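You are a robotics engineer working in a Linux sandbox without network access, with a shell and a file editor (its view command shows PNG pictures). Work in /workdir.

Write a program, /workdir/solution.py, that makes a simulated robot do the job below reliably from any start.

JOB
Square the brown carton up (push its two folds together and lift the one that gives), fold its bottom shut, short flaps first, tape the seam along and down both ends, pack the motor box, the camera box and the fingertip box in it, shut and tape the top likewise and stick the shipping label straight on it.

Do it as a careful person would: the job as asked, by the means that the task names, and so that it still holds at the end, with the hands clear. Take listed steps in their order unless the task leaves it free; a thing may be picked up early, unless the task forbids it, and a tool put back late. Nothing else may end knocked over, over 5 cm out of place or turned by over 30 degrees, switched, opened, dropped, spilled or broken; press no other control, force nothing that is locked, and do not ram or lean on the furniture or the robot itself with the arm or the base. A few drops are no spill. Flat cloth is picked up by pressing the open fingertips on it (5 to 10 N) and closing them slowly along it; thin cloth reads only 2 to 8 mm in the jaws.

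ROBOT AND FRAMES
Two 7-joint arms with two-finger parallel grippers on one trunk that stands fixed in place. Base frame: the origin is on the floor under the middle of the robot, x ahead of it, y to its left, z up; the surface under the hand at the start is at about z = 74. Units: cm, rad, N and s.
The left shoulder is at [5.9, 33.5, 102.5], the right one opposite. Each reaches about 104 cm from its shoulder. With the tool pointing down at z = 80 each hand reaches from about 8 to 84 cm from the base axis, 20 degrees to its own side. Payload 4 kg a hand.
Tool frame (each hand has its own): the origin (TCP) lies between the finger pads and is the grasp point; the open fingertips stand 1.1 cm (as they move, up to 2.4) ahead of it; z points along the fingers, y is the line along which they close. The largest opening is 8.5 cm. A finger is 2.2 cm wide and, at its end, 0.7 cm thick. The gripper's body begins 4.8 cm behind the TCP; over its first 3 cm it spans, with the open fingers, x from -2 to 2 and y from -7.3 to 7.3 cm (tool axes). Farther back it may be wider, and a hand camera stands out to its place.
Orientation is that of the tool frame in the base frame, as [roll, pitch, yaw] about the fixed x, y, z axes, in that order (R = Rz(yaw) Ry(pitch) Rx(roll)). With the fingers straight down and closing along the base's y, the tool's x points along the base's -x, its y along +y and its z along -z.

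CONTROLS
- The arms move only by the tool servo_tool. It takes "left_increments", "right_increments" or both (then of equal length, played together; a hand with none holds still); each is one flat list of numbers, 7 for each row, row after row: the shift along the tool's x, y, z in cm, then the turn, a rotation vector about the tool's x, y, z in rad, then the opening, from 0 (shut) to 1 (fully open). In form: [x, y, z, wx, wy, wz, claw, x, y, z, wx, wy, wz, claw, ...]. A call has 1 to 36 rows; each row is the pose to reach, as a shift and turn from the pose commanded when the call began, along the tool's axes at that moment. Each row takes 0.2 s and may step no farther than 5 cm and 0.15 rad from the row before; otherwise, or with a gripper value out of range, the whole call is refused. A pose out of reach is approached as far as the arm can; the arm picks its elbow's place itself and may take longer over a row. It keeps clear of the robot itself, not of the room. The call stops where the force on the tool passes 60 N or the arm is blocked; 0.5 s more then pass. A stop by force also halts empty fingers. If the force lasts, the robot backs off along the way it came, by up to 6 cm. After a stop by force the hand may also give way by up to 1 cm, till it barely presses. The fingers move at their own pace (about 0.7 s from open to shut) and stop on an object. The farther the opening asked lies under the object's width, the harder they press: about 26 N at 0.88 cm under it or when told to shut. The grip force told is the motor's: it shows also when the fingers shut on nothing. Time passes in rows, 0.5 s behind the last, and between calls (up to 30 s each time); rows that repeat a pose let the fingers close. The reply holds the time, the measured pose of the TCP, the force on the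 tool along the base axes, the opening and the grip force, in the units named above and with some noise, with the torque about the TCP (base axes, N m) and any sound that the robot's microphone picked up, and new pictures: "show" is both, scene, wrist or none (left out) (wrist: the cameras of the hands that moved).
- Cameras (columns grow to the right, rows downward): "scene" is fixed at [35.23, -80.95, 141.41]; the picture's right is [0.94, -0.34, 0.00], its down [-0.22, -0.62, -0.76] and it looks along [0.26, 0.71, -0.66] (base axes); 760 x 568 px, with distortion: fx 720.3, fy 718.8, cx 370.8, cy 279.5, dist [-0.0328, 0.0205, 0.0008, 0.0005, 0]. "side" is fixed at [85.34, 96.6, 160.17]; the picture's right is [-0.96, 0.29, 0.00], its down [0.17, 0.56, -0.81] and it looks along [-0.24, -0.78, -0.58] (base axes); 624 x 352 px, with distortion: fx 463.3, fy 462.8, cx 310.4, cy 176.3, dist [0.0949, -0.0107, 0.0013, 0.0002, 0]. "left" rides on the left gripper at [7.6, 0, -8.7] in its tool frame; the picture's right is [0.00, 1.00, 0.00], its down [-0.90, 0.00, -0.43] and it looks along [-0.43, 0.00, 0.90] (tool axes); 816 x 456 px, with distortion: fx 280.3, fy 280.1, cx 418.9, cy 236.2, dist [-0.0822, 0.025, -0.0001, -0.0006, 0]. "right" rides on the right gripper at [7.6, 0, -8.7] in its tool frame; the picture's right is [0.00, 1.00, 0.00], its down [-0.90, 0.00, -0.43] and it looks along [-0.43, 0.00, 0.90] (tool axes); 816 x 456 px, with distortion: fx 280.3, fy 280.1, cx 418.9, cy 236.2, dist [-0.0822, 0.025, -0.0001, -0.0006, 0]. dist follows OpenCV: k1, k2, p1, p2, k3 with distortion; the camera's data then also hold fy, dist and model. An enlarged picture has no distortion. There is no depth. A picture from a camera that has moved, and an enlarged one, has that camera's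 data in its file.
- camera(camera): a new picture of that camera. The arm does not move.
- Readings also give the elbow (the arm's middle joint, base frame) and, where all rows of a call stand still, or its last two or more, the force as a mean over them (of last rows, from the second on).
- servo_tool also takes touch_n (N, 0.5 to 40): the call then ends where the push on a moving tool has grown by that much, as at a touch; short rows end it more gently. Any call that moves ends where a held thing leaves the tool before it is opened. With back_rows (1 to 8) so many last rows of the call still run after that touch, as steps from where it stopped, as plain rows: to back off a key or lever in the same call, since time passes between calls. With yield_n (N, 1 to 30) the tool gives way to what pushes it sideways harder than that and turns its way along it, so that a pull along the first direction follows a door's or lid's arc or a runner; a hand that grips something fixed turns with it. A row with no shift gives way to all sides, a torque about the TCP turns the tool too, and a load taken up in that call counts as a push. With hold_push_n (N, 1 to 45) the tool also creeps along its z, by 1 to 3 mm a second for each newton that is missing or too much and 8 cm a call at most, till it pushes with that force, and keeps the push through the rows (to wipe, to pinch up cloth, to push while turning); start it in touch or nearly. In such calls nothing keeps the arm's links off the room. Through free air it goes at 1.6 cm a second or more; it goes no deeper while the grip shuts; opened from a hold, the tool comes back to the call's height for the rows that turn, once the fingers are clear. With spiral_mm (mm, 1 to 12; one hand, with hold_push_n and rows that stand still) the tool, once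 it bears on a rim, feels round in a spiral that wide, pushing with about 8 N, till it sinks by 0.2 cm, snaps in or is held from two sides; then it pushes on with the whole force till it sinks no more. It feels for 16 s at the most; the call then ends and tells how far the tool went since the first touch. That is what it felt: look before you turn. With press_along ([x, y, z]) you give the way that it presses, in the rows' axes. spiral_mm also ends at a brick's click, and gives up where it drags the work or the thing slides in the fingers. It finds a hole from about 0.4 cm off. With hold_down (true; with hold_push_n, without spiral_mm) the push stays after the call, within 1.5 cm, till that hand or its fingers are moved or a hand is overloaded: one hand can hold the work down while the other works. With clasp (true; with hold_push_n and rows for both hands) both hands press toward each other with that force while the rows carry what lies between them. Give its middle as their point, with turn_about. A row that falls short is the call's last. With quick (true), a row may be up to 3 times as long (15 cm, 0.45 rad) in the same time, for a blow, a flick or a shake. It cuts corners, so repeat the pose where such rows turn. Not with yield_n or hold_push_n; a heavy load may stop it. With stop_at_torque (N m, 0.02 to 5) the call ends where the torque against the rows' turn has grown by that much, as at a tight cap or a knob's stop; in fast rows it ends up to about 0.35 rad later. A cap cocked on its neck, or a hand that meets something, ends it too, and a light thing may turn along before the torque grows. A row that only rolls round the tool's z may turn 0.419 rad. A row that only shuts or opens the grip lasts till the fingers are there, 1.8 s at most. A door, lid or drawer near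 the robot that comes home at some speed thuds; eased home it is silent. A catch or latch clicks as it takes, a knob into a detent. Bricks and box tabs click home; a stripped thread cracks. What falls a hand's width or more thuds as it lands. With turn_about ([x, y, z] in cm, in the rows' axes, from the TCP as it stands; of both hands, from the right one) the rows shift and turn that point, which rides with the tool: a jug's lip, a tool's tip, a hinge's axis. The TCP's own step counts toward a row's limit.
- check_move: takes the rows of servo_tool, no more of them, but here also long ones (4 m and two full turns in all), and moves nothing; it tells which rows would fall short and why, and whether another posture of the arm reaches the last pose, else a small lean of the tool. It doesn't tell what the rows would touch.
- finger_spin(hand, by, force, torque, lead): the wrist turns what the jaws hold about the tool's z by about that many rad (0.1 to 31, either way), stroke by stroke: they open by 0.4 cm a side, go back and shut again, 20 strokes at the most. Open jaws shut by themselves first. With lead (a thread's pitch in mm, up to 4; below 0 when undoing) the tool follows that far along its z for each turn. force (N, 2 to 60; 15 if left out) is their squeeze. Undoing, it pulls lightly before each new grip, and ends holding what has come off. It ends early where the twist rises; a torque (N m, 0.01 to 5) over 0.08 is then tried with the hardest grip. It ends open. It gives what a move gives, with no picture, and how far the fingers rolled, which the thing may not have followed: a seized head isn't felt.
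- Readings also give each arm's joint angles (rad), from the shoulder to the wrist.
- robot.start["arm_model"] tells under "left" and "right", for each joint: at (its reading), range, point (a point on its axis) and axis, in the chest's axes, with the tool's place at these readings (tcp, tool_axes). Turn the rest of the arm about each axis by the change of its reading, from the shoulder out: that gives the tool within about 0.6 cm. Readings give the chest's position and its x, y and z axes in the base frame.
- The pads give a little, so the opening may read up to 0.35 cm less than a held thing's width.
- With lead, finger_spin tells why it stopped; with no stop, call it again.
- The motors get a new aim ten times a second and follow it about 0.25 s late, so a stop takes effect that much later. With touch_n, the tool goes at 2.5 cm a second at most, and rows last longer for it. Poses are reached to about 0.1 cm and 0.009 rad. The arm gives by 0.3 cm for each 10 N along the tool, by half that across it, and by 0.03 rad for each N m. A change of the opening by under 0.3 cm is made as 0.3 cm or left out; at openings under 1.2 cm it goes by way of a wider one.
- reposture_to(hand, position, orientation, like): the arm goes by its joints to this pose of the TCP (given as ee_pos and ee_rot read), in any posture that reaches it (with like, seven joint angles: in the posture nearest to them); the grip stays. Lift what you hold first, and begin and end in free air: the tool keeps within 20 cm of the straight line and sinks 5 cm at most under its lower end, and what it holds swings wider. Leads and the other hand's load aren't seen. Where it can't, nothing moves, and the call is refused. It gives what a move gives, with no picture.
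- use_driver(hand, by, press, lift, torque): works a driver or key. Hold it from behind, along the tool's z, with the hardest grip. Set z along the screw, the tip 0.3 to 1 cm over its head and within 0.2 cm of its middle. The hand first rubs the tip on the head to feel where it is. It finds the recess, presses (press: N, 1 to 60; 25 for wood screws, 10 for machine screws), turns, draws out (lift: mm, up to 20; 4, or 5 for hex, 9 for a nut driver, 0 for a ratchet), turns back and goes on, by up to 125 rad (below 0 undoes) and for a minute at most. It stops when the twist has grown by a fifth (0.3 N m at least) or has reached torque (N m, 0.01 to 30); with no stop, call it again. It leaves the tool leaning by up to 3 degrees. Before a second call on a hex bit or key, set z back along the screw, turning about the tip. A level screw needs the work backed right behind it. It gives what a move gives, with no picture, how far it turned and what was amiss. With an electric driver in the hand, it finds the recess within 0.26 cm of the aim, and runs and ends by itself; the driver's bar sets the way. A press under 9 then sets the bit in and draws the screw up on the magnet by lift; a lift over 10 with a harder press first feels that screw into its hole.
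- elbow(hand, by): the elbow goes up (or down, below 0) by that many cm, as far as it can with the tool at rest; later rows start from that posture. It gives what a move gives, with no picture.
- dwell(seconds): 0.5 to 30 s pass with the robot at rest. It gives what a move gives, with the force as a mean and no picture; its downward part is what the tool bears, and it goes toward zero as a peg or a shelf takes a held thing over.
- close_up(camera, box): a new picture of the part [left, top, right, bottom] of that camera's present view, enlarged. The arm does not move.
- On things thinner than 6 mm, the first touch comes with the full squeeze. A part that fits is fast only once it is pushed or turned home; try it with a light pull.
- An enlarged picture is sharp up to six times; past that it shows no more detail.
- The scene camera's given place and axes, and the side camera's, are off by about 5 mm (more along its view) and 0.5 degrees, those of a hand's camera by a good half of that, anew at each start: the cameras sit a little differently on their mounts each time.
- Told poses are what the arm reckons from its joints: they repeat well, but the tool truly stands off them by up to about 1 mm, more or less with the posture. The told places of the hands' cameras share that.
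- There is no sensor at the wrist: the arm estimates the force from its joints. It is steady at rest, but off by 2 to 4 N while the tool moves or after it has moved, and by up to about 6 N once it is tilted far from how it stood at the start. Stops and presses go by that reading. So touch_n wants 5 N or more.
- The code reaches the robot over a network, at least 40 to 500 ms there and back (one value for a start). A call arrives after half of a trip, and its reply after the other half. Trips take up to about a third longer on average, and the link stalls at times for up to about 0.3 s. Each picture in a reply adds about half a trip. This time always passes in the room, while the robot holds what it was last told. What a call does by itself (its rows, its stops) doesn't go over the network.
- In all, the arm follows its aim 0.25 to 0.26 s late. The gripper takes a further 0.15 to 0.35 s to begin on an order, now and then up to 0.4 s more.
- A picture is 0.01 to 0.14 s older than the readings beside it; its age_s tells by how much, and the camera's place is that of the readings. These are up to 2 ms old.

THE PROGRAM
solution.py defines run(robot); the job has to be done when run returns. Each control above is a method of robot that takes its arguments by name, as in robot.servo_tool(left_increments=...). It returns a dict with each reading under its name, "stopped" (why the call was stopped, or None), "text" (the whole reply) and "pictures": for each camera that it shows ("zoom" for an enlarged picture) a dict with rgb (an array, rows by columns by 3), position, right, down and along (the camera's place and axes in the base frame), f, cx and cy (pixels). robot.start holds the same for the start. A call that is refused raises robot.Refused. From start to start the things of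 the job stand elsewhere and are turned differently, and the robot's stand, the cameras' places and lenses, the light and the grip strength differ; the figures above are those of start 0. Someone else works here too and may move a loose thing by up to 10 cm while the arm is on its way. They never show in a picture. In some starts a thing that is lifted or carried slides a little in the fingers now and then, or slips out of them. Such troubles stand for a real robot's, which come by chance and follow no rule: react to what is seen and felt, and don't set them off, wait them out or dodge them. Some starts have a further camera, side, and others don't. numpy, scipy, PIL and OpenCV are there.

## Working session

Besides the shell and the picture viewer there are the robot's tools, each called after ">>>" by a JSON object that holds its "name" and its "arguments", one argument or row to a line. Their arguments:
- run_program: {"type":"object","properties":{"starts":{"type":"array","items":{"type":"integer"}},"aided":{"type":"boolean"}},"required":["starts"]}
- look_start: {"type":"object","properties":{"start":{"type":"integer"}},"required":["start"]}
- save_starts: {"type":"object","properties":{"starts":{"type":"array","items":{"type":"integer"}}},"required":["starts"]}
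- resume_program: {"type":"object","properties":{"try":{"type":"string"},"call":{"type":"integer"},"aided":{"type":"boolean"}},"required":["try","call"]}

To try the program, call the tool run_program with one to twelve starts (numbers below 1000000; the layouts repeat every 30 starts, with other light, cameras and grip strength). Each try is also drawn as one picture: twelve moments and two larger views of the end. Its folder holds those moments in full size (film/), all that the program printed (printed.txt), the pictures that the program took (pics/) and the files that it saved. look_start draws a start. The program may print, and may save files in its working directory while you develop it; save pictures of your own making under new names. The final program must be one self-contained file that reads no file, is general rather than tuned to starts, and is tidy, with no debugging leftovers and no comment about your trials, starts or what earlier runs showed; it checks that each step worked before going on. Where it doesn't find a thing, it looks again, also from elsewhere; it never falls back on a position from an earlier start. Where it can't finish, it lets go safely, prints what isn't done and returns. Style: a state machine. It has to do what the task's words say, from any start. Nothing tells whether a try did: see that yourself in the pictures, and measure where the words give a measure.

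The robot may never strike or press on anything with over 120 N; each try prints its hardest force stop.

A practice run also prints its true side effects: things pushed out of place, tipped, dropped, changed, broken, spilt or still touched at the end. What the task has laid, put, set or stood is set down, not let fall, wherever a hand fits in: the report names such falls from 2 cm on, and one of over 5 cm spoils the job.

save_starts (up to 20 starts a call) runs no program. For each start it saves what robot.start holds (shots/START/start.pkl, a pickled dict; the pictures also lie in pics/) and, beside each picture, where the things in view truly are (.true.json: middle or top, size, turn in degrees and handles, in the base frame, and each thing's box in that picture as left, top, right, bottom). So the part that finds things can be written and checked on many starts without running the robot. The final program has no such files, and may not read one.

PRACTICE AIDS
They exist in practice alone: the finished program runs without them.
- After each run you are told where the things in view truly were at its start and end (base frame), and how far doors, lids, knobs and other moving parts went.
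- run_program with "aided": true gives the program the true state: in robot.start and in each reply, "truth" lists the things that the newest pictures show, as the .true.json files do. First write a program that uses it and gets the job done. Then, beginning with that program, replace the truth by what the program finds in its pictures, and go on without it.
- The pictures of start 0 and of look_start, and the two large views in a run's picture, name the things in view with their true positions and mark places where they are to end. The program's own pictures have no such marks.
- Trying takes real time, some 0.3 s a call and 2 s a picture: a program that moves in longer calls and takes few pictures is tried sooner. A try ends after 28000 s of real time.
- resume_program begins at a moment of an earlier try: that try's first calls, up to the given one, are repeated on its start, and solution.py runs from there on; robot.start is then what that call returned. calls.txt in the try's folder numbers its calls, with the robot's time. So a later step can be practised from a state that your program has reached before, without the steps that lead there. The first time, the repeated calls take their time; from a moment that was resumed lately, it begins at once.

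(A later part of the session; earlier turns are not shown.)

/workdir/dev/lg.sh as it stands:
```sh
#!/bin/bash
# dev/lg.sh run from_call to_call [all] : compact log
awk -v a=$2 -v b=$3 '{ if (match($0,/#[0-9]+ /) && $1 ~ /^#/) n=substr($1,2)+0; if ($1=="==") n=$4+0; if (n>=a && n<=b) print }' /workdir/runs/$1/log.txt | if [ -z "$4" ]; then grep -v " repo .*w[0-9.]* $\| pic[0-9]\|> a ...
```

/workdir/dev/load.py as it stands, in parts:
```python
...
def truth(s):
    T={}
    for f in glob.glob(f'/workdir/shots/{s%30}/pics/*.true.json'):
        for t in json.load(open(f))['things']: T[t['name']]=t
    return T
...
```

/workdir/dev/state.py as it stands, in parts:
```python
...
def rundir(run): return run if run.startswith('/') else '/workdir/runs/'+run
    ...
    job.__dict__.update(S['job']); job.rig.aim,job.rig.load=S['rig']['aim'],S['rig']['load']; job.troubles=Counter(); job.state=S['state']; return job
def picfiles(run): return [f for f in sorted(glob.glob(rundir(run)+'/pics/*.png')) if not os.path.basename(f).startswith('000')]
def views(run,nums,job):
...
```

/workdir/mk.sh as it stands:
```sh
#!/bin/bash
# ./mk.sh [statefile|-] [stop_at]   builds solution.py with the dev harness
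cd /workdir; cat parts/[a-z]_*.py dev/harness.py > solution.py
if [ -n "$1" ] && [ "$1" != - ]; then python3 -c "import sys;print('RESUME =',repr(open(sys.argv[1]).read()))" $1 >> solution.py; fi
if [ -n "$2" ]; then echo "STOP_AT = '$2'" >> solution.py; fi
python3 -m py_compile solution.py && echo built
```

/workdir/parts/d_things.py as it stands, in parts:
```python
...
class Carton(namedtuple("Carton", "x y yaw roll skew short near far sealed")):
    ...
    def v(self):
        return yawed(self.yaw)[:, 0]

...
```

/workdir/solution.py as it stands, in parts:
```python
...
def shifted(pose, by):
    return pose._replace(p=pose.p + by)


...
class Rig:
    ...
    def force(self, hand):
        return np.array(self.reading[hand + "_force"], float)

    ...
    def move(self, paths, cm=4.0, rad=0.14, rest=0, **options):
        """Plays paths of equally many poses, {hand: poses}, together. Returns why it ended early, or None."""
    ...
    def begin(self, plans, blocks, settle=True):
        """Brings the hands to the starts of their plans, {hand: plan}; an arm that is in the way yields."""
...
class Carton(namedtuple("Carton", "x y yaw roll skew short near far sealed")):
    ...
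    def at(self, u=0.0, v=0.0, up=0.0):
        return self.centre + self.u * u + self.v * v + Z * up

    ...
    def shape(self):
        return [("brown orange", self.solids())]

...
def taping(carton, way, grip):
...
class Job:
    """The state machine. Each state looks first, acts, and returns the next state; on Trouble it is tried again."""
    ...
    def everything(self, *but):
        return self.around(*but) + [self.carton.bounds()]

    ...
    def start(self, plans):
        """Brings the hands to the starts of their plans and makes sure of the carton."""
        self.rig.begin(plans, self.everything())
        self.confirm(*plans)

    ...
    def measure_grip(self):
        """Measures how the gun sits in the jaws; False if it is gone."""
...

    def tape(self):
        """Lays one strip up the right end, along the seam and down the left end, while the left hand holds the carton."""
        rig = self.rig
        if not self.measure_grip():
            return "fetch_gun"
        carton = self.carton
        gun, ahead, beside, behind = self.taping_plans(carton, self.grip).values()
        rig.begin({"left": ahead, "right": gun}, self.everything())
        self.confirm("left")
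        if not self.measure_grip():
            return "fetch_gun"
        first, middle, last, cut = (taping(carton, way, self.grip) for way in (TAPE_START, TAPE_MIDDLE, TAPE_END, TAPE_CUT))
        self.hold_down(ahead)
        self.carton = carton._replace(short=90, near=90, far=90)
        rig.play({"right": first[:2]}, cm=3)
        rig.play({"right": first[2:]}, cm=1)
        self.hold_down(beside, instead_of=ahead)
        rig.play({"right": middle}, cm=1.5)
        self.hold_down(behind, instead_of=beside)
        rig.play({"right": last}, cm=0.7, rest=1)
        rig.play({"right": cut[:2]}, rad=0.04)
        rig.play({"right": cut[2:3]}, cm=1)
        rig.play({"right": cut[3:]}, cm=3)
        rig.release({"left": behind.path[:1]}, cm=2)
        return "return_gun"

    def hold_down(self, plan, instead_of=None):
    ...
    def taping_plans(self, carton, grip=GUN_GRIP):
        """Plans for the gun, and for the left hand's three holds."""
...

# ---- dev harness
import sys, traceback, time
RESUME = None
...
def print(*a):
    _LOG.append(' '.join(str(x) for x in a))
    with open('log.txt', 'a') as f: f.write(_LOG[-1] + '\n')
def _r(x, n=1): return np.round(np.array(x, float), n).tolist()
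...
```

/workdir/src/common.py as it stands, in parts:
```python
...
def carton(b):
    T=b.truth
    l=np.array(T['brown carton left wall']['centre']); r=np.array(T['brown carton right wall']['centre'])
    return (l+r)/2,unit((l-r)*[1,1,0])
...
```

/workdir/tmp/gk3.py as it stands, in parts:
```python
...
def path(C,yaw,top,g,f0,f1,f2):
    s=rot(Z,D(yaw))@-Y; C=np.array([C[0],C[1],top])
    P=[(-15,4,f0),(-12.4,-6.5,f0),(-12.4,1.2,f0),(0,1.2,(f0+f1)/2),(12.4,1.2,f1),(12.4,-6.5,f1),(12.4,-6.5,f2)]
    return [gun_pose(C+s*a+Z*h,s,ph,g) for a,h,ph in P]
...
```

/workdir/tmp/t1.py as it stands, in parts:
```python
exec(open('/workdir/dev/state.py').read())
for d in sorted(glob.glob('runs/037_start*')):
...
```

```bash
cd /workdir; dev/lg.sh 042_start7 283 500 | cut -c1-190
```

```text
== fold_short  call 283  t 0  cpu 1
  > watch Carton(54.3 -16.1 15.8 -90 89.1 5.6 0 0 1) true ([54.1,-16.1,79.2],15,'bbf:90 btf:1 bw:90 fbf:90 ftf:1 lbf:90 ltf:1 lw:90 rbf:90 rtf:0 rw:90')
  > plan left #0 cost 0.6
  > plan right #0 cost 0.1
  #290 743s fold_short:8 S l[50.1,-1,101.2] F[1,-0,1] w0.00 r[58.6,-31.2,101.4] F[1,1,0] w0.00 
  #293 745s fold_short:9 S l[50,-1.1,91.3] F[1,2,-1] w0.00 r[58.5,-31.2,91.4] F[2,1,0] w0.00 
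  #294 750s fold_short:10 S l[53,-11.3,84.3] F[1,-2,3] w0.00 r[55.7,-21,84.3] F[1,0,4] w0.00 
  #295 753s fold_short:11 dwel 
  #296 756s fold_short:13 S l[52.2,-8.6,103.2] F[2,-1,0] w0.00 r[56.4,-23.6,103.2] F[2,2,-0] w0.00 
== fold_short  call 296  t 756  cpu 3
  > watch Carton(54.3 -16.1 15.5 -90 89.1 61 0 0 1) true ([54.2,-16.2,79.2],15,'bbf:90 btf:1 bw:90 fbf:90 ftf:1 lbf:90 ltf:65 lw:90 rbf:90 rtf:65 rw:90')
== fold_top  call 300  t 759  cpu 3
  > plan left #3 cost 3.7
  > plan right #0 cost 0.4
  #306 791s fold_top:8 S l[39.6,-15.5,101] F[0,-0,-0] w0.00 r[58.1,-15,98.5] F[1,2,-1] w8.52 
  #309 794s fold_top:9 S l[39.6,-15.5,91.9] F[-0,-0,-0] w0.00 r[58.2,-15,89.5] F[-0,1,1] w8.52 
  #310 795s fold_top:10 S r[58.2,-14.9,85.6] F[0,1,6] w8.52 
  #311 798s fold_top:11 S r[58.2,-15,85.6] F[-0,0,4] w5.32 
  #312 801s fold_top:12 S l[48.9,-13.1,86.8] F[1,-2,8] w0.00 
  #313 803s fold_top:14 S r[58.1,-15,98.6] F[0,0,1] w5.28 
  > plan right #0 cost 0.9
  #315 814s fold_top:17 S r[68.4,-17.7,92.4] F[1,2,0] w0.00 
  #316 817s fold_top:18 S r[59.3,-20.2,87] F[3,2,5] w0.00 
  #317 820s fold_top:19 dwel 
  #318 822s fold_top:21 S l[46,-13.7,100.6] F[-0,-1,-1] w0.00 r[62,-19.5,101.1] F[1,1,-0] w0.00 
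== fold_top  call 318  t 822  cpu 6
  > watch Carton(54.8 -16.2 12.5 -90 89.1 70 52.8 47 1) true ([54.8,-16.2,79.2],13,'bbf:90 btf:52 bw:90 fbf:90 ftf:48 lbf:90 ltf:88 lw:90 rbf:90 rtf:88 rw:90')
== fetch_gun  call 324  t 834  cpu 6
  > station Carton(54 -24 16 -90 89.1 70 52.8 47 1)
  > plan left #5 cost 0.2
  > plan right #13 cost 0.3
  #327 868s carry:2 S l[50.7,-0.1,93.2] F[2,0,-1] w4.20 r[58.4,-32.6,92.8] F[2,2,0] w4.24 
  #330 870s carry:3 S l[50.8,-0.6,80.2] F[1,-1,1] w4.20 r[58.3,-32.1,79.8] F[1,4,0] w4.24 
  #331 872s carry:4 S l[51.5,-3.2,80.2] F[-2,12,2] w4.24 r[57.8,-29.7,79.9] F[3,-9,2] w4.28 
  #332 875s carry:6 S l[50,-11.3,80.7] F[-2,10,-2] w4.24 r[57.8,-37.4,80.5] F[4,-8,-2] w4.28 
  #333 876s carry:7 S l[50,-11.3,80.2] F[-3,11,5] w4.28 r[57.8,-37.4,79.8] F[4,-8,2] w4.32 
  #334 878s carry:8 S l[49.1,-8.6,80.3] F[1,-1,-1] w4.20 r[58.6,-39.7,79.8] F[1,2,-1] w4.24 
  #335 879s carry:9 S l[48.9,-8.1,93.3] F[0,-0,-0] w4.20 r[58.6,-40.2,92.8] F[1,2,-1] w4.24 
  > watch Carton(54 -24 16.2 -90 89.1 70 52.8 47 1) true ([54,-24,79.2],16,'bbf:90 btf:52 bw:90 fbf:90 ftf:48 lbf:90 ltf:88 lw:90 rbf:90 rtf:88 rw:90')
  > see gun True Place(60.8 -60 10.4) true ([60.6,-60,76.9],11)
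  > plan right #0 cost 0.1
  #343 897s fetch_gun:5 S r[55.4,-62.8,93.4] F[1,1,-1] w5.96 
  #344 898s fetch_gun:7 S r[55.4,-62.8,82.4] F[2,1,-1] w5.96 
  > see gun True Place(60.8 -60 10) true ([60.6,-60,76.9],11)
  #346 901s fetch_gun:11 S r[55.4,-62.8,77.4] F[2,2,0] w5.92 
  #347 903s fetch_gun:12 S r[55.4,-62.7,77.4] F[2,2,0] w2.20 
  #348 905s fetch_gun:16 S r[55.3,-62.8,99.4] F[1,1,-4] w2.20 
== tape  call 348  t 905  cpu 24
  > measure_grip True Grip(-6.2 1.3 45.2)
  > plan left #5 cost 1.7
  > plan right #0 cost 0.7
  #355 925s tape:7 S l[51.8,-16.4,97.8] F[1,-1,-1] w8.48 r[57.6,-41.3,110.1] F[1,2,-4] w2.20 
  > measure_grip True Grip(-6.2 1.2 45.8)
  #358 927s tape:12 S l[51.8,-16.4,97.8] F[1,-1,-1] w8.48 
  #359 929s tape:12 S l[51.6,-16.5,87.6] F[0,-0,6] w8.56 
  #360 931s tape:12 S l[51.6,-16.6,85.7] F[1,-1,14] w8.76 
  #361 934s tape:14 S r[57.2,-39.6,98.1] F[2,0,-4] w2.20 
  #362 940s tape:15 S r[51.7,-20.9,104.8] F[1,-1,-2] w2.20 heard: rip,snap,rip,rip 
  #363 942s tape:16 S l[51.8,-16.4,91.7] F[2,-0,-2] w8.48 
  #364 944s tape:16 S l[51.8,-16.4,91.7] F[2,-0,-2] w0.00 
  > plan left #2 cost 1
  #368 953s tape:16 S l[59.9,-15.4,91.7] F[1,0,-1] w0.00 
  #369 954s tape:16 S l[59.9,-15.5,88] F[1,1,-1] w0.00 
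  #370 956s tape:16 S l[60,-15.5,86.7] F[-2,4,12] w0.00 
  #371 960s tape:17 S r[46.3,-2.4,101.2] F[1,-2,1] w2.20 heard: rip,rip,rip 
  #372 961s tape:18 S l[59.8,-15.5,92.7] F[-1,1,-1] w0.00 
  #373 962s tape:18 S l[59.9,-15.4,92.7] F[-0,1,-1] w0.00 
  > plan left #0 cost 2.7
  #377 970s tape:18 S l[55.8,-30.2,97.6] F[-1,1,1] w8.48 
  #378 972s tape:18 S l[55.8,-30.2,87.2] F[-1,-2,-1] w8.48 
  #379 973s tape:18 S l[55.8,-30.3,85.9] F[-7,5,12] w8.56 
  #380 978s tape:19 S r[45.8,-0.6,93.4] F[1,4,-3] w2.20 
  #381 981s tape:20 S r[47.6,-6.9,98.1] F[-2,13,8] w2.36 
  #382 982s tape:21 S r[47.1,-5,97.3] F[0,1,-4] w2.20 
  #383 984s tape:22 S r[47,-4.7,101.1] F[1,1,-3] w2.20 
tape: the right hand fell short
  #384 986s back_off:8 S l[55.6,-29.5,102.3] F[1,1,-0] w8.48 
  #385 990s back_off:8 S l[55.7,-29.5,103.6] F[0,0,-1] w8.52 
  #386 992s back_off:8 S r[45.6,-4.6,110.3] F[2,2,-5] w2.20 
== tape  call 386  t 992  cpu 25
  > measure_grip True Grip(-6.2 0.8 45.8)
  #388 995s tape:7 repo r[40,-12.5,108.3] F[3,0,-2] w2.20 heard: snap 
  > plan left #5 cost 2.3
  > plan right #0 cost 0.5
  #396 1016s tape:7 S l[51.8,-16.5,97.8] F[-1,-1,-1] w8.48 r[58.2,-41.2,110.1] F[1,2,-4] w2.20 
  > measure_grip True Grip(-6.2 0.8 46)
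  #399 1018s tape:12 S l[51.8,-16.5,97.8] F[-1,-1,-1] w8.48 
  #400 1020s tape:12 S l[51.8,-16.4,87.3] F[1,-0,-0] w8.48 
  #401 1022s tape:12 S l[51.8,-16.4,85.9] F[-2,4,14] w8.56 
  #402 1024s tape:14 S r[57.7,-39.6,98.1] F[2,1,-4] w2.20 
  #403 1032s tape:15 S r[52.3,-20.8,104.7] F[2,0,3] w2.20 heard: rip,rip 
  #404 1033s tape:16 S l[51.8,-16.3,91.8] F[-1,-0,-0] w8.48 
  #405 1035s tape:16 S l[51.8,-16.4,91.8] F[-0,-1,-0] w0.00 
  > plan left #8 cost 1
  #409 1048s tape:16 S l[61.2,-20.3,91.6] F[-2,0,-0] w0.00 
  #410 1049s tape:16 S l[61.3,-20.3,88] F[-0,1,-0] w0.00 
  #411 1051s tape:16 S l[61.3,-20.3,86.7] F[-4,4,12] w0.00 
  #412 1055s tape:17 S r[47,-2.3,101.1] F[2,1,3] w2.20 heard: rip,rip,rip 
  #413 1056s tape:18 S l[61.2,-20.4,92.7] F[-0,0,-0] w0.00 
  #414 1058s tape:18 S l[61.2,-20.3,92.7] F[-0,0,-0] w0.00 
  > plan left #46 cost 3.2
  #418 1064s tape:18 S l[57.8,-27.3,97.6] F[0,2,1] w8.44 
  #419 1066s tape:18 S l[57.8,-27.3,87.2] F[0,-1,0] w8.52 
  #420 1067s tape:18 S l[57.9,-27.3,85.9] F[-1,2,15] w8.56 
  #421 1072s tape:19 S r[46.5,-0.3,93.3] F[-0,4,-2] w2.24 heard: rip,snap,rip 
  #422 1075s tape:20 S r[48.2,-6.4,98.1] F[-3,16,8] w2.36 
  #423 1077s tape:21 S r[47.8,-4.8,97.4] F[3,-0,-4] w2.20 
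  #424 1079s tape:22 S r[47.4,-3.8,112.3] F[1,1,-3] w2.20 heard: snap 
  #425 1081s tape:23 S l[57.8,-27.3,97.7] F[-0,-1,-2] w8.52 
== return_gun  call 425  t 1081  cpu 27
  > measure_grip True Grip(-6.2 0.7 46)
  > plan right #0 cost 0.3
  #431 1094s return_gun:5 S r[55,-62.8,95.7] F[1,1,-4] w2.32 
  > measure_grip True Grip(-6.3 1.1 55)
  #433 1097s return_gun:8 S r[54.9,-62.9,80] F[1,2,-4] w2.32 
  #434 1099s return_gun:9 S r[54.9,-62.9,78] F[1,1,-4] w2.32 
  #435 1101s return_gun:10 S r[54.9,-62.9,78] F[1,1,-1] w6.00 
  #436 1103s return_gun:13 S r[54.9,-62.9,94] F[2,3,-1] w6.00 
== check_tape  call 436  t 1103  cpu 27
  > watch Carton(53.9 -23.6 17.2 -90 89.1 90 90 90 1) true ([53.8,-23.8,79.2],17,'btf:90 bw:90 ftf:90 lbf:90 ltf:90 lw:90 rbf:90 rtf:90 rw:90')
  > tape_contrasts [0.8,0.84,0.59,0.58,0.57,0.54,0.51,0.49,0.43,0.77,0.76]
  > tape_shows True
  > tape_contrasts [0.8,0.84,0.59,0.58,0.57,0.54,0.51,0.49,0.43,0.77,0.76]
  > tape_shows True
== take_label  call 440  t 1112  cpu 28
  > see label True Place(70.6 7.4 6.9) true ([70.5,7.3,81.5],-83)
  > plan left #0 cost 1.2
  #444 1122s take_label:10 S l[59.2,6,91.3] F[-0,-1,-0] w2.56 
  > see label True Place(70.4 7.3 7.2) true ([70.5,7.3,81.5],-83)
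  #446 1124s take_label:14 S l[60.1,6.1,83.3] F[-0,-2,-0] w2.56 
  #447 1126s take_label:15 S l[64.1,6.6,82.2] F[-1,-2,0] w2.56 
  #448 1128s take_label:16 S l[64.2,6.6,82.7] F[-1,-1,4] w0.08 
  #449 1130s take_label:17 S l[64.5,6.6,84.6] F[1,-0,0] w0.04 
  #450 1132s take_label:18 S l[63.2,6.5,87.6] F[2,1,1] w0.04 
  #451 1136s take_label:19 S l[57.4,5.9,97.7] F[2,-1,-0] w0.04 
== lay_label  call 451  t 1136  cpu 29
  > plan left #0 cost 0.4
  > plan right #0 cost 0.2
  #457 1161s lay_label:5 S l[56.1,-18.6,99.6] F[-0,-1,-2] w0.04 r[58.7,-27.1,97.4] F[0,0,0] w0.00 
  #459 1163s lay_label:7 S l[56.1,-18.7,92.3] F[0,-1,1] w0.04 
  #460 1166s lay_label:8 S l[55.5,-16.7,87.6] F[-1,0,-1] w0.04 
  #461 1168s lay_label:9 S r[58.7,-27,88.4] F[2,2,1] w0.00 
  #462 1170s lay_label:10 S r[58.7,-27,87.1] F[-2,1,12] w0.00 
  #463 1172s lay_label:11 S l[55.5,-16.7,87.6] F[0,0,-1] w2.08 
  #464 1174s lay_label:14 S l[54.2,-12.5,88] F[0,1,-0] w2.08 
  #465 1175s lay_label:15 S l[53.6,-10.6,97.8] F[-1,0,1] w2.08 
  #466 1177s lay_label:16 S r[58.6,-27,97.4] F[1,2,-0] w0.00 
== press_label  call 466  t 1177  cpu 30
  > plan right #0 cost 0
  #467 1179s press_label:4 S r[58.6,-27,97.4] F[1,2,-0] w0.00 
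  #468 1181s press_label:5 S r[58.6,-27,88.5] F[0,2,1] w0.00 
  #469 1188s press_label:6 S r[56.5,-20,88.4] F[1,1,0] w0.00 
  #470 1190s press_label:7 S r[56.4,-20,97.4] F[0,2,0] w0.00 
  > label_on Place(57.3 -22.4 107.2)
Not done: pack the fingertip box.
```

View /workdir/runs/042_start7/film.png

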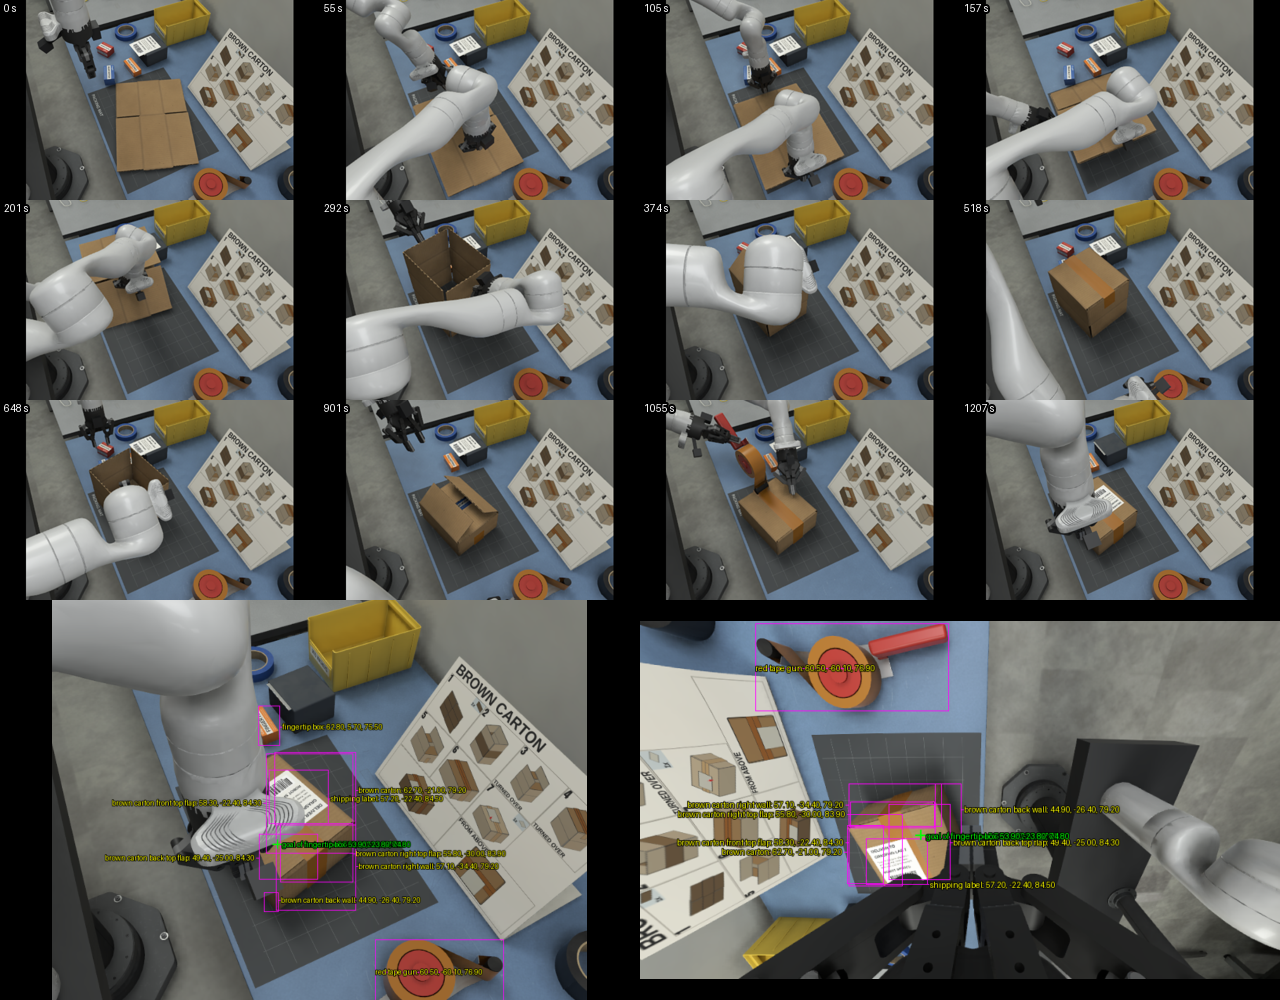

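```bash
cd /workdir && for s in 0 7 17; do echo "--- $s"; grep -E "tape:(12|14|15|17|19|20|21|22) |measure_grip|heard" runs/041_start$s/log.txt | sed 's/\.0\b//g; s/, /,/g' | cut -c1-150; done; ls src/ | tr '\n' ' '; sed -n 1,80p src/e11.py
```

```text
--- 0
  > measure_grip True Grip(-6 0.7 45)
  > measure_grip True Grip(-6.2 0.8 45.5)
  #164 455s tape:12 S l[48.4,-11,106.8] F[-2,1,2] w8.53 
  #165 457s tape:12 S l[48.4,-11,96.7] F[0,0,10] w8.56 
  #166 459s tape:12 S l[48.4,-11,94.8] F[-0,0,19] w8.68 
  #167 461s tape:14 S r[53.7,-34.1,107.1] F[1,1,-5] w2.20 
  #168 467s tape:15 S r[48.5,-15.2,114] F[2,0,2] w2.20 heard: rip,rip,rip,rip 
  #178 490s tape:17 S r[43.5,3.3,110.3] F[1,-1,-0] w2.20 heard: rip,rip,rip 
  #187 507s tape:19 S r[43,5.2,102.6] F[0,5,-5] w2.20 heard: rip 
  #188 510s tape:20 S r[44.6,-1,107.4] F[-1,16,7] w2.32 
  #189 511s tape:21 S r[44.3,0.8,106.4] F[1,0,-4] w2.20 
  #190 513s tape:22 S r[44,1.8,121.4] F[0,1,-7] w2.20 heard: snap 
  > measure_grip True Grip(-6.2 0.7 45.5)
  > measure_grip True Grip(-6.2 1.1 45.8)
--- 7
  > measure_grip True Grip(-6.2 1.1 45.8)
  > measure_grip True Grip(-6.2 1.1 45.8)
  #158 436s tape:12 S l[51.8,-8.6,106.8] F[1,0,-1] w8.52 
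  #159 437s tape:12 S l[51.7,-8.7,96.6] F[1,-0,8] w8.56 
  #160 439s tape:12 S l[51.7,-8.8,94.8] F[2,0,14] w8.76 
  #161 441s tape:14 S r[57.3,-31.7,107] F[2,1,-5] w2.20 
  #162 448s tape:15 S r[51.8,-13,113.8] F[1,1,-4] w2.20 heard: rip,rip,rip 
  #169 465s tape:17 S r[46.5,5.5,110.2] F[2,-0,-0] w2.20 heard: rip,rip,rip 
  #178 482s tape:19 S r[46,7.4,102.5] F[0,4,-4] w2.20 heard: rip,rip 
  #179 485s tape:20 S r[47.6,1.2,107.3] F[-0,14,7] w2.36 
  #180 486s tape:21 S r[47.3,3,106.3] F[2,1,-4] w2.20 
  #181 488s tape:22 S r[46.9,4,121.4] F[1,1,-6] w2.20 heard: snap 
  > measure_grip True Grip(-6.5 0.8 45.8)
  > measure_grip True Grip(-6.5 1.2 46)
--- 17
  > measure_grip True Grip(-6 0.8 46)
  > measure_grip True Grip(-6.1 0.7 46)
  #182 493s tape:12 S l[46.1,-12.7,106.7] F[0,-1,0] w8.48 
  #183 495s tape:12 S l[46,-12.8,96.6] F[1,-2,8] w8.56 
  #184 497s tape:12 S l[46.1,-12.9,94.9] F[1,2,20] w8.72 
  #185 500s tape:14 S r[51,-35.8,107] F[-0,0,-2] w2.20 
  #186 507s tape:15 S r[46.4,-16.9,113.9] F[2,-1,2] w2.20 heard: rip,rip,rip,rip 
  #194 525s tape:17 S r[41.8,1.8,110.3] F[-2,-1,4] w2.20 heard: rip,rip,rip 
  #203 549s tape:19 S r[41.4,3.8,102.5] F[-1,5,-2] w2.20 heard: rip 
  #204 552s tape:20 S r[42.8,-2.4,107.2] F[-3,15,10] w2.32 
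  #205 554s tape:21 S r[42.5,-0.7,106.3] F[0,-0,-2] w2.20 
  #206 556s tape:22 S r[42.2,0.2,121.3] F[-1,-0,-2] w2.20 heard: snap 
  > measure_grip True Grip(-6 0.4 46)
  > measure_grip True Grip(-4.2 -1.6 23.2)
common.py e1.py e10.py e11.py e12.py e13.py e14.py e15.py e16.py e2.py e3.py e4.py e5.py e6.py e7.py e8.py e9.py kin.py lib0.py model.py def run(robot):
    b=Bot(robot); see(b,'s',('scene','side'))
    C,u=carton(b); v=np.cross(u,Z)
    T=np.array([C[0],C[1],C[2]+5.25])
    g=grip_in_gun(45)
    W=lambda a,h,ph:gun_pose(T+u*a+Z*h,u,ph,g)
    def rep(t,z=None,cam='side'):
        r=b.last; F=b.force('right')
        if z is not None: b.zoom(cam,T+u*z,16)
        print(t,'L',np.round(b.force('left')),'R',np.round(F),np.round(r['right_wrist_torque'],2),*(gunerr(b,g) if z is not None else ()))
    b.move(left=up(b.cmd['left'],-.3),right=W(-14,-5.5,86))
    b.move(right=[W(-11.4,-5.5,86),W(-11.4,-1,82),W(-11.4,0,80),W(-11.1,.5,78),W(-10.5,.8,75),W(-3,.8,62)],v=1); rep('mid')
    d=unit(u*np.cos(D(30))+v*np.sin(D(30)))
    H=lambda dz:at(T+u*5+v*7.2+Z*dz,lean(d,50,-1),0)
    b.move(left=up(b.cmd['left'],3))
    b.move(left=[H(4),H(.4)],right=[W(-3,.8,62)]); 
    b.move(left=H(0),hold=1); rep('hold'); print(b.last['left_elbow'])
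    b.note(b.r.elbow(hand='left',by=-10)); print(b.last['left_elbow'])
    b.move(right=W(10.,.8,42),v=1.5); rep('end')
    b.move(right=[W(11.6,.9,42),W(12.6,.7,42),W(12.7,-.2,42),W(11.8,-1.,42)],v=.7,hold=1); rep('corner',12,'scene')
    b.move(right=[W(11.8,-5.5,42)],v=.8,hold=1); rep('down',12,'scene')
    for ph in (47,52,57,62,67):
        b.move(right=W(12.,-5.5,ph),w=.04); rep(ph)
    b.zoom('scene',T+u*12,16)
    b.move(right=[W(15,-5.5,66)],v=1); rep('away')
    b.move(right=[W(16,8,70),W(0,12,80)],v=3); rep('away',10,'scene')
```

```bash
cd /workdir && grep -n "pic[0-9]" runs/042_start7/log.txt | sed -n '18,40p' | tr '\n' ' '; ls runs/042_start7/pics | grep png | tr '\n' ' ' | cut -c1-900; ls runs/042_start7/film; cat tmp/mont.py
```

```text
106:  #356 pic18 left 108:  #357 pic19 right 143:  #387 pic20 right 156:  #397 pic21 left 158:  #398 pic22 right 190:  #426 pic23 right 198:  #432 pic24 right 207:  #439 pic25 left 208:  #440 pic26 right 217:  #442 pic27 left 223:  #445 pic28 left 241:  #458 pic29 right 259:  #473 pic30 left 260:  #474 pic31 right 326_right.png 329_left.png 330_right.png 334_left.png 335_right.png 342_left.png 344_right.png 351_left.png 352_right.png 368_left.png 369_right.png 374_left.png 375_right.png 384_left.png 385_right.png 387_right.png 391_right.png 396_right.png 403_left.png 404_right.png 435_right.png 446_left.png 447_right.png 476_right.png 482_right.png 490_left.png 491_right.png 493_left.png 496_left.png 509_right.png 525_left.png 526_right.png 
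00_0s.png
01_55s.png
02_105s.png
03_157s.png
04_201s.png
05_292s.png
06_374s.png
07_518s.png
08_648s.png
09_901s.png
10_1055s.png
11_1207s.png
import sys
from PIL import Image, ImageDraw
# mont.py out cols width files...
out,cols,w=sys.argv[1],int(sys.argv[2]),int(sys.argv[3]); fs=sys.argv[4:]
ims=[Image.open(f).convert('RGB') for f in fs]
ims=[im.resize((w,int(im.height*w/im.width)),Image.LANCZOS) for im in ims]
rows=[ims[i:i+cols] for i in range(0,len(ims),cols)]
H=sum(max(i.height for i in r) for r in rows)
W=Image.new('RGB',(w*cols,H)); y=0;k=0
for r in rows:
    for i,im in enumerate(r):
        W.paste(im,(i*w,y)); d=ImageDraw.Draw(W); d.rectangle([i*w,y,i*w+110,y+12],fill=(0,0,0)); d.text((i*w+2,y),fs[k].split('/')[-1][:-4],fill=(255,255,0));k+=1
    y+=max(i.height for i in r)
W.save(out)
```

```bash
cd /workdir && python3 - <<'E'
s=open('dev/state.py').read()
s=s.replace("""def picfiles(run): return [f for f in sorted(glob.glob(rundir(run)+'/pics/*.png')) if not os.path.basename(f).startswith('000')]""",
"""def picfiles(run): return sorted(glob.glob(rundir(run)+'/pics/*.png'),key=lambda f:int(os.path.basename(f).split('_')[0]))[-len(glob.glob(rundir(run)+'/balls_*.npy')):]""")
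open('dev/state.py','w').write(s)
from PIL import Image
P='runs/042_start7/pics/'
ims=[Image.open(P+f).convert('RGB') for f in ('490_left.png','491_right.png','482_right.png','476_right.png')]
W=Image.new('RGB',(1400,856))
W.paste(ims[0].crop((250,70,600,270)).resize((700,400),Image.LANCZOS),(0,0)); W.paste(ims[1].crop((250,70,600,270)).resize((700,400),Image.LANCZOS),(700,0))
W.paste(ims[2].crop((58,0,758,456)),(0,400)); W.paste(ims[3].crop((58,0,758,456)),(700,400)); W.save('tmp/v.png')
E
```

```text
(no output)
```

View /workdir/tmp/v.png

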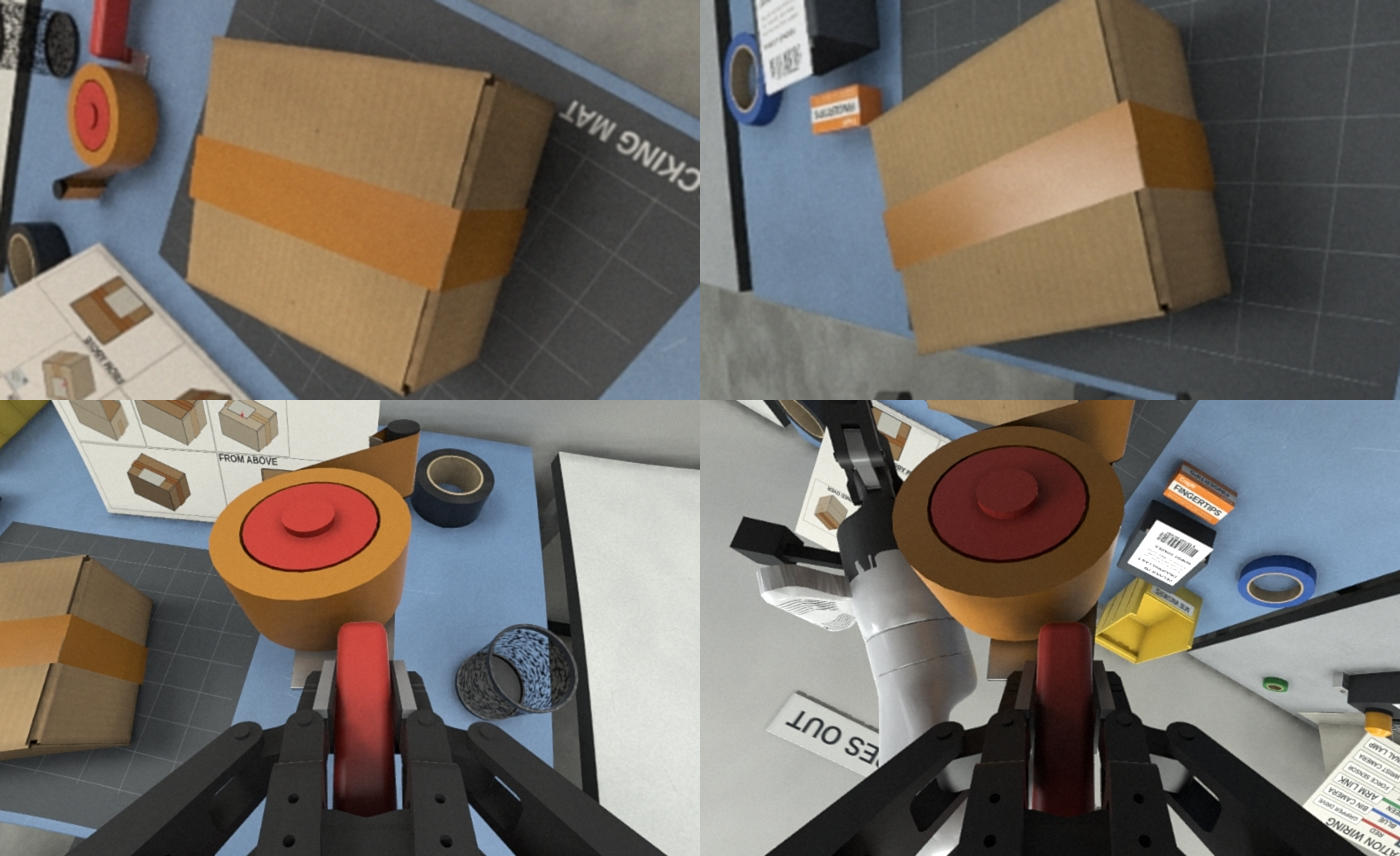

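```bash
cd /workdir
cat > dev/exp_tape.py <<'E'

def _tape(self):
    rig=self.rig; R=rig.robot
    self.measure_grip(); carton=self.carton
    gun, ahead, beside, behind = self.taping_plans(carton, self.grip).values()
    rig.begin({"left": ahead, "right": gun}, self.everything())
    self.measure_grip()
    def W(*way,v=0): return [shifted(p,carton.v*v) for p in taping(carton,way,self.grip)]
    def gunerr():
        t=R.truth.get('red tape gun'); return t and {k:t[k] for k in t if k in('centre','yaw','tilt','axes')}
    def go(*w,v=0,**k):
        s=rig.move({'right':W(w,v=v)},**{'cm':1,'rad':.05,**k}); f=rig.force('right')
        print('   AT',w,'Fu %.0f Fz %.0f'%(f@carton.u,f[2]),'T',_r(np.array(rig.reading['right_wrist_torque'])@carton.v,2),s or '')
    def zoom(cam,point,half=13):
        p=R.r.start['pictures'].get(cam) if 'pictures' in R.r.start else None
        P=R.r.camera(camera=cam)['pictures'][cam]; l=(point-np.array(P['position']))@np.stack([P[k] for k in('right','down','along')],1)
        c=l[:2]/l[2]*P['f']+[P['cx'],P['cy']]; h=half/l[2]*P['f']; H,Wd=P['rgb'].shape[:2]
        R.r.close_up(camera=cam,box=[int(max(c[0]-h,0)),int(max(c[1]-h*.75,0)),int(min(c[0]+h,Wd)),int(min(c[1]+h*.75,H))])
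    self.hold_down(ahead); self.carton = carton._replace(short=90, near=90, far=90)
    go(-18,5,80,cm=3);go(-14,-7,86,cm=3)
    for w in [(-12.6,-7,86),(-12,-7,86),(-11.4,-7,86),(-11.4,-5,85),(-11.4,-3,83.5),(-11.4,-1,82),(-11.4,0,80),(-11.1,.5,78),(-10.5,.7,75),(-9,.7,72),(-7,.7,69),(-5,.7,65),(-3,.7,62)]: go(*w)
    self.hold_down(beside, instead_of=ahead)
    for w in [(1,.7,56),(5,.7,50),(10,.7,42)]: go(*w)
    self.hold_down(behind, instead_of=beside)
    for w in [(11.6,.9,42),(12.6,.7,42),(12.7,-.2,42),(11.7,-1,42),(11.7,-2.5,42),(11.7,-4,42),(11.7,-5.5,42),(11.7,-7,42)]: go(*w)
    end=carton.at(12,up=1); zoom('scene',end); zoom('side',end)
    for s in (45,48,51,54,58,62): go(11.9,-7,s)
    zoom('scene',end); zoom('side',end)
    for w in [(13,-7,55),(15,-7,50),(17,-7,45),(17,-4,45),(17,-1,45)]: go(*w)
    zoom('scene',end); zoom('side',end)
    for w in [(17,2,45),(17,5,45),(17,8,45)]: go(*w)
    zoom('scene',end); zoom('side',end)
    # second strip on the top only, lifted straight
    go(5,8,50,v=-5,cm=3)
    for w in [(5,2,50),(5,1.4,50),(5,1,50),(5,.7,50),(7,.7,50),(9,.7,50),(9,2,50),(9,4,50),(9,6,50),(9,8,50),(9,11,50),(9,14,50)]: go(*w,v=-5)
    zoom('scene',carton.at(7,up=8)); 
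    # third: carried on in the air
    for w in [(5,2,50),(5,.7,50),(7,.7,50),(9,.7,50),(9,1.8,50),(11,1.8,50),(13,1.8,50),(15,1.8,50),(17,1.8,50),(19,1.8,50),(21,1.8,50)]: go(*w,v=5,cm=2)
    zoom('scene',carton.at(12,up=6)); zoom('side',carton.at(12,up=6))
    raise SystemExit
Job.tape=_tape
E
./mk.sh runs/042_start7/state_348_tape.txt && python3 - <<'E'
s=open('/workdir/solution.py').read()
s=s.replace("# ---- dev harness", open('/workdir/dev/exp_tape.py').read().replace("def _tape(","def tape(").replace("Job.tape=_tape","Job.tape=tape")+"\n# ---- dev harness")
open('/workdir/solution.py','w').write(s)
E
python3 -m py_compile solution.py; grep -n "Spy\|call 348" runs/042_start7/log.txt | head -3; sed -n '340,352p' runs/042_start7/calls.txt | cut -c1-100
```

```text
built
95:== tape  call 348  t 905  cpu 24
340 891.7 s reposture_to
341 891.9 s camera
342 895.2 s reposture_to
343 896.7 s servo_tool
344 898.0 s servo_tool
345 898.2 s camera
346 900.7 s servo_tool
347 902.8 s servo_tool
348 905.1 s servo_tool
349 905.3 s camera
350 909.3 s reposture_to
351 912.6 s reposture_to
352 917.1 s reposture_to
```

>>> {"name": "resume_program", "arguments": {
  "try": "042_start7",
  "call": 348,
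  "aided": true
}}

```text
start 7: the program ran to its end; ended at 1044 s after 113 calls; force stops 0; side effects: pk carton back top is still touched; pk carton front top is still touched; pk gun is still touched; picture: runs/043_start7/film.png
truly, at the start (base frame, cm): brown carton middle [62.0, -17.2, 74.2], turned -109.0 degrees; motor box middle [51.1, 2.2, 76.0], turned -108.0 degrees; brown carton inside top [57.8, -15.7, 83.4], turned -109.0 degrees; camera box middle [54.7, 18.5, 75.7], turned 121.0 degrees; fingertip box middle [62.1, 2.8, 75.5], turned 98.0 degrees; shipping label middle [70.5, 7.3, 81.5], turned -83.0 degrees; brown carton back bottom flap middle [46.8, -31.2, 75.2], turned to 0.0 degrees (shut 90.0, open 0.0); brown carton left bottom flap middle [53.8, -12.3, 74.9], turned to 0.0 degrees (shut 90.0, open 0.0); brown carton front bottom flap middle [52.8, -14.0, 74.2], turned to 0.0 degrees (shut 90.0, open 0.0); brown carton right bottom flap middle [46.6, -33.1, 74.5], turned to -0.0 degrees (shut 90.0, open 0.0); brown carton back wall middle [56.0, -34.4, 75.2], turned to 178.0 degrees (shut 90.0, open 0.0); brown carton left wall middle [62.6, -15.4, 74.9], turned to 2.0 degrees (shut 90.0, open 0.0); brown carton right wall middle [55.3, -36.2, 74.5], turned to 2.0 degrees (shut 90.0, open 0.0); masking tape middle [68.5, 27.0, 75.2], turned -90.0 degrees; brown carton back top flap middle [65.1, -37.6, 75.2], turned to 0.0 degrees (shut 90.0, open 0.0)
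truly, at the end (base frame, cm): brown carton middle [63.0, -21.6, 79.2], turned -73.0 degrees; motor box middle [57.2, -19.9, 76.7], turned 17.0 degrees; fingertip box middle [62.8, 5.7, 75.5], turned 92.0 degrees; shipping label middle [70.5, 7.3, 81.5], turned -83.0 degrees; brown carton right top flap middle [56.0, -30.5, 83.9], turned to 89.7 degrees (shut 90.0, open 0.0); brown carton front top flap middle [58.6, -23.0, 84.3], turned to 89.8 degrees (shut 90.0, open 0.0); brown carton right wall middle [57.3, -34.9, 79.2], turned to 90.4 degrees (shut 90.0, open 0.0); brown carton back top flap middle [49.6, -25.5, 84.3], turned to 89.9 degrees (shut 90.0, open 0.0); red tape gun middle [44.4, -11.8, 102.4], turned -73.0 degrees; brown carton left top flap middle [52.1, -18.0, 83.9], turned to 89.7 degrees (shut 90.0, open 0.0); brown carton back wall middle [45.2, -26.8, 79.2], turned to 89.6 degrees (shut 90.0, open 0.0); brown carton left bottom flap middle [52.1, -18.0, 74.5], turned to 89.7 degrees (shut 90.0, open 0.0); brown carton left wall middle [50.9, -13.5, 79.2], turned to 90.4 degrees (shut 90.0, open 0.0); leaflet middle [90.0, -37.6, 87.3], turned -88.0 degrees; label feeder middle [73.1, 7.6, 77.7], turned -83.0 degrees
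truly, parts that move: brown carton back bottom flap turns from 90 (shut) to 0 (open) degrees: 0 at the start, 0 to 90 on the way, 90 at the end; brown carton left bottom flap turns from 90 (shut) to 0 (open) degrees: 0 at the start, 0 to 90 on the way, 89.7 at the end; brown carton front bottom flap turns from 90 (shut) to 0 (open) degrees: 0 at the start, 0 to 90.3 on the way, 90 at the end; brown carton right bottom flap turns from 90 (shut) to 0 (open) degrees: -0 at the start, -0 to 90.4 on the way, 89.9 at the end; brown carton back wall turns from 90 (shut) to 0 (open) degrees: 178 at the start, 89.6 to 178 on the way, 89.6 at the end; brown carton left wall turns from 90 (shut) to 0 (open) degrees: 2 at the start, 2 to 90.4 on the way, 90.4 at the end; brown carton right wall turns from 90 (shut) to 0 (open) degrees: 2 at the start, 2 to 90.4 on the way, 90.4 at the end; brown carton back top flap turns from 90 (shut) to 0 (open) degrees: 0 at the start, 0 to 90.4 on the way, 89.9 at the end
stopped for dev
```

```bash
cd /workdir; python3 - <<'E'
import re
h=''
for l in open('runs/043_start7/log.txt'):
    if 'heard' in l: h=l.split('heard:')[1].strip()
    if l.startswith('   AT') : print(l.strip()[3:].replace(', ',','),h); h=''
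    if 'measure_grip' in l or 'Trace' in l: print(l.strip())
E
ls runs/043_start7/pics | grep png | tr '\n' ' '
```

```text
> measure_grip True Grip(-6.1 1.3 45.2)
> measure_grip True Grip(-6.5 1.2 49.2)
(-18,5,80) Fu 1 Fz -3 T 0.21 
(-14,-7,86) Fu 1 Fz -4 T 0.12 
(-12.6,-7,86) Fu -1 Fz -4 T 0.23 
(-12,-7,86) Fu -4 Fz -3 T -0.24 
(-11.4,-7,86) Fu -6 Fz -4 T -0.86 rip
(-11.4,-5,85) Fu -6 Fz -6 T -0.92 snap, rip
(-11.4,-3,83.5) Fu -4 Fz -4 T -1.07 rip
(-11.4,-1,82) Fu -4 Fz -3 T -1.0 rip
(-11.4,0,80) Fu -1 Fz -2 T -0.26 rip
(-11.1,0.5,78) Fu -1 Fz -3 T 0.32 
(-10.5,0.7,75) Fu -1 Fz -4 T 0.4 
(-9,0.7,72) Fu -0 Fz -4 T 0.39 
(-7,0.7,69) Fu -1 Fz -5 T 0.37 
(-5,0.7,65) Fu 1 Fz -3 T 0.32 
(-3,0.7,62) Fu -0 Fz -4 T 0.44 
(1,0.7,56) Fu -1 Fz 0 T 0.29 snap
(5,0.7,50) Fu 1 Fz -2 T 0.16 
(10,0.7,42) Fu -1 Fz -0 T 0.25 rip
(11.6,0.9,42) Fu -0 Fz -4 T 0.64 
(12.6,0.7,42) Fu -0 Fz -3 T 0.72 
(12.7,-0.2,42) Fu 0 Fz -2 T 0.57 
(11.7,-1,42) Fu 4 Fz -2 T 0.86 
(11.7,-2.5,42) Fu 3 Fz -3 T 0.94 
(11.7,-4,42) Fu 4 Fz -3 T 0.92 
(11.7,-5.5,42) Fu 3 Fz -3 T 1.0 
(11.7,-7,42) Fu 3 Fz -3 T 0.82 
(11.9,-7,45) Fu 1 Fz -4 T 0.96 
(11.9,-7,48) Fu 1 Fz -4 T 0.95 snap
(11.9,-7,51) Fu 5 Fz -1 T 0.85 
(11.9,-7,54) Fu 8 Fz -2 T 0.99 
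(11.9,-7,58) Fu 12 Fz 3 T 0.99 
(11.9,-7,62) Fu 12 Fz 5 T 1.14 
(13,-7,55) Fu -0 Fz -4 T 0.45 
(15,-7,50) Fu -0 Fz -4 T 0.52 
(17,-7,45) Fu 1 Fz -3 T 0.45 the right hand fell short 
(17,-4,45) Fu -1 Fz -4 T 0.63 
(17,-1,45) Fu 1 Fz -4 T 0.46 
(17,2,45) Fu -1 Fz -5 T 0.43 
(17,5,45) Fu -0 Fz -5 T 0.47 the right hand fell short 
(17,8,45) Fu -0 Fz -5 T 0.46 the right hand fell short 
(5,8,50) Fu -1 Fz -4 T 0.58 the right hand fell short 
(5,2,50) Fu -0 Fz -4 T 0.47 the right hand fell short 
(5,1.4,50) Fu -0 Fz -4 T 0.48 the right hand fell short 
(5,1,50) Fu -0 Fz -4 T 0.49 the right hand fell short 
(5,0.7,50) Fu 1 Fz -1 T 0.15 
(7,0.7,50) Fu -1 Fz 1 T -0.01 
(9,0.7,50) Fu 0 Fz 1 T 0.08 
(9,2,50) Fu -0 Fz -3 T 0.51 
(9,4,50) Fu -1 Fz -19 T -0.21 
(9,6,50) Fu -1 Fz -21 T -0.35 the right hand fell short 
(9,8,50) Fu -1 Fz -21 T -0.35 the right hand fell short 
(9,11,50) Fu -1 Fz -21 T -0.33 the right hand fell short 
(9,14,50) Fu -1 Fz -21 T -0.33 the right hand fell short 
(5,2,50) Fu -1 Fz -21 T -0.33 the right hand fell short 
(5,0.7,50) Fu -1 Fz -21 T -0.34 the right hand fell short 
(7,0.7,50) Fu -1 Fz -21 T -0.35 the right hand fell short 
(9,0.7,50) Fu -1 Fz -21 T -0.36 the right hand fell short 
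(9,1.8,50) Fu -1 Fz -21 T -0.35 the right hand fell short 
(11,1.8,50) Fu -1 Fz -21 T -0.34 the right hand fell short 
(13,1.8,50) Fu -1 Fz -21 T -0.35 the right hand fell short 
(15,1.8,50) Fu -1 Fz -21 T -0.34 the right hand fell short 
(17,1.8,50) Fu -1 Fz -21 T -0.35 the right hand fell short 
(19,1.8,50) Fu -1 Fz -21 T -0.34 the right hand fell short 
(21,1.8,50) Fu -1 Fz -21 T -0.33 the right hand fell short 
397_right.png 405_right.png 452_scene.png 453_zoom.png 454_side.png 455_zoom.png 462_scene.png 463_zoom.png 464_side.png 465_zoom.png 471_scene.png 472_zoom.png 473_side.png 474_zoom.png 478_scene.png 479_zoom.png 480_side.png 481_zoom.png 495_scene.png 496_zoom.png 508_scene.png 509_zoom.png 510_side.png 511_zoom.png 
```

```bash
cd /workdir/runs/043_start7/pics && python3 /workdir/tmp/mont.py /workdir/tmp/v.png 4 400 453_zoom.png 463_zoom.png 472_zoom.png 479_zoom.png 455_zoom.png 465_zoom.png 474_zoom.png 481_zoom.png 496_zoom.png 495_scene.png 510_side.png 405_right.png; grep -A1 "AT (9, 4\|AT (9, 2\|AT (17, 2" ../log.txt | cut -c1-140
```

```text
   AT (17, 2, 45) Fu -1 Fz -5 T 0.43 
  #414 1014s tape:29 S r[44.6, 3.8, 104.1] F[2.0, 0.0, -5.0] w2.20 
--
   AT (9, 2, 50) Fu -0 Fz -3 T 0.51 
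  #424 1028s tape:33 S r[42.3, -7.0, 105.6] F[-0.0, -1.0, -19.0] w2.20 
   AT (9, 4, 50) Fu -1 Fz -19 T -0.21 
  #425 1029s tape:33 S r[42.3, -7.1, 105.7] F[-1.0, -2.0, -21.0] w2.20 
```

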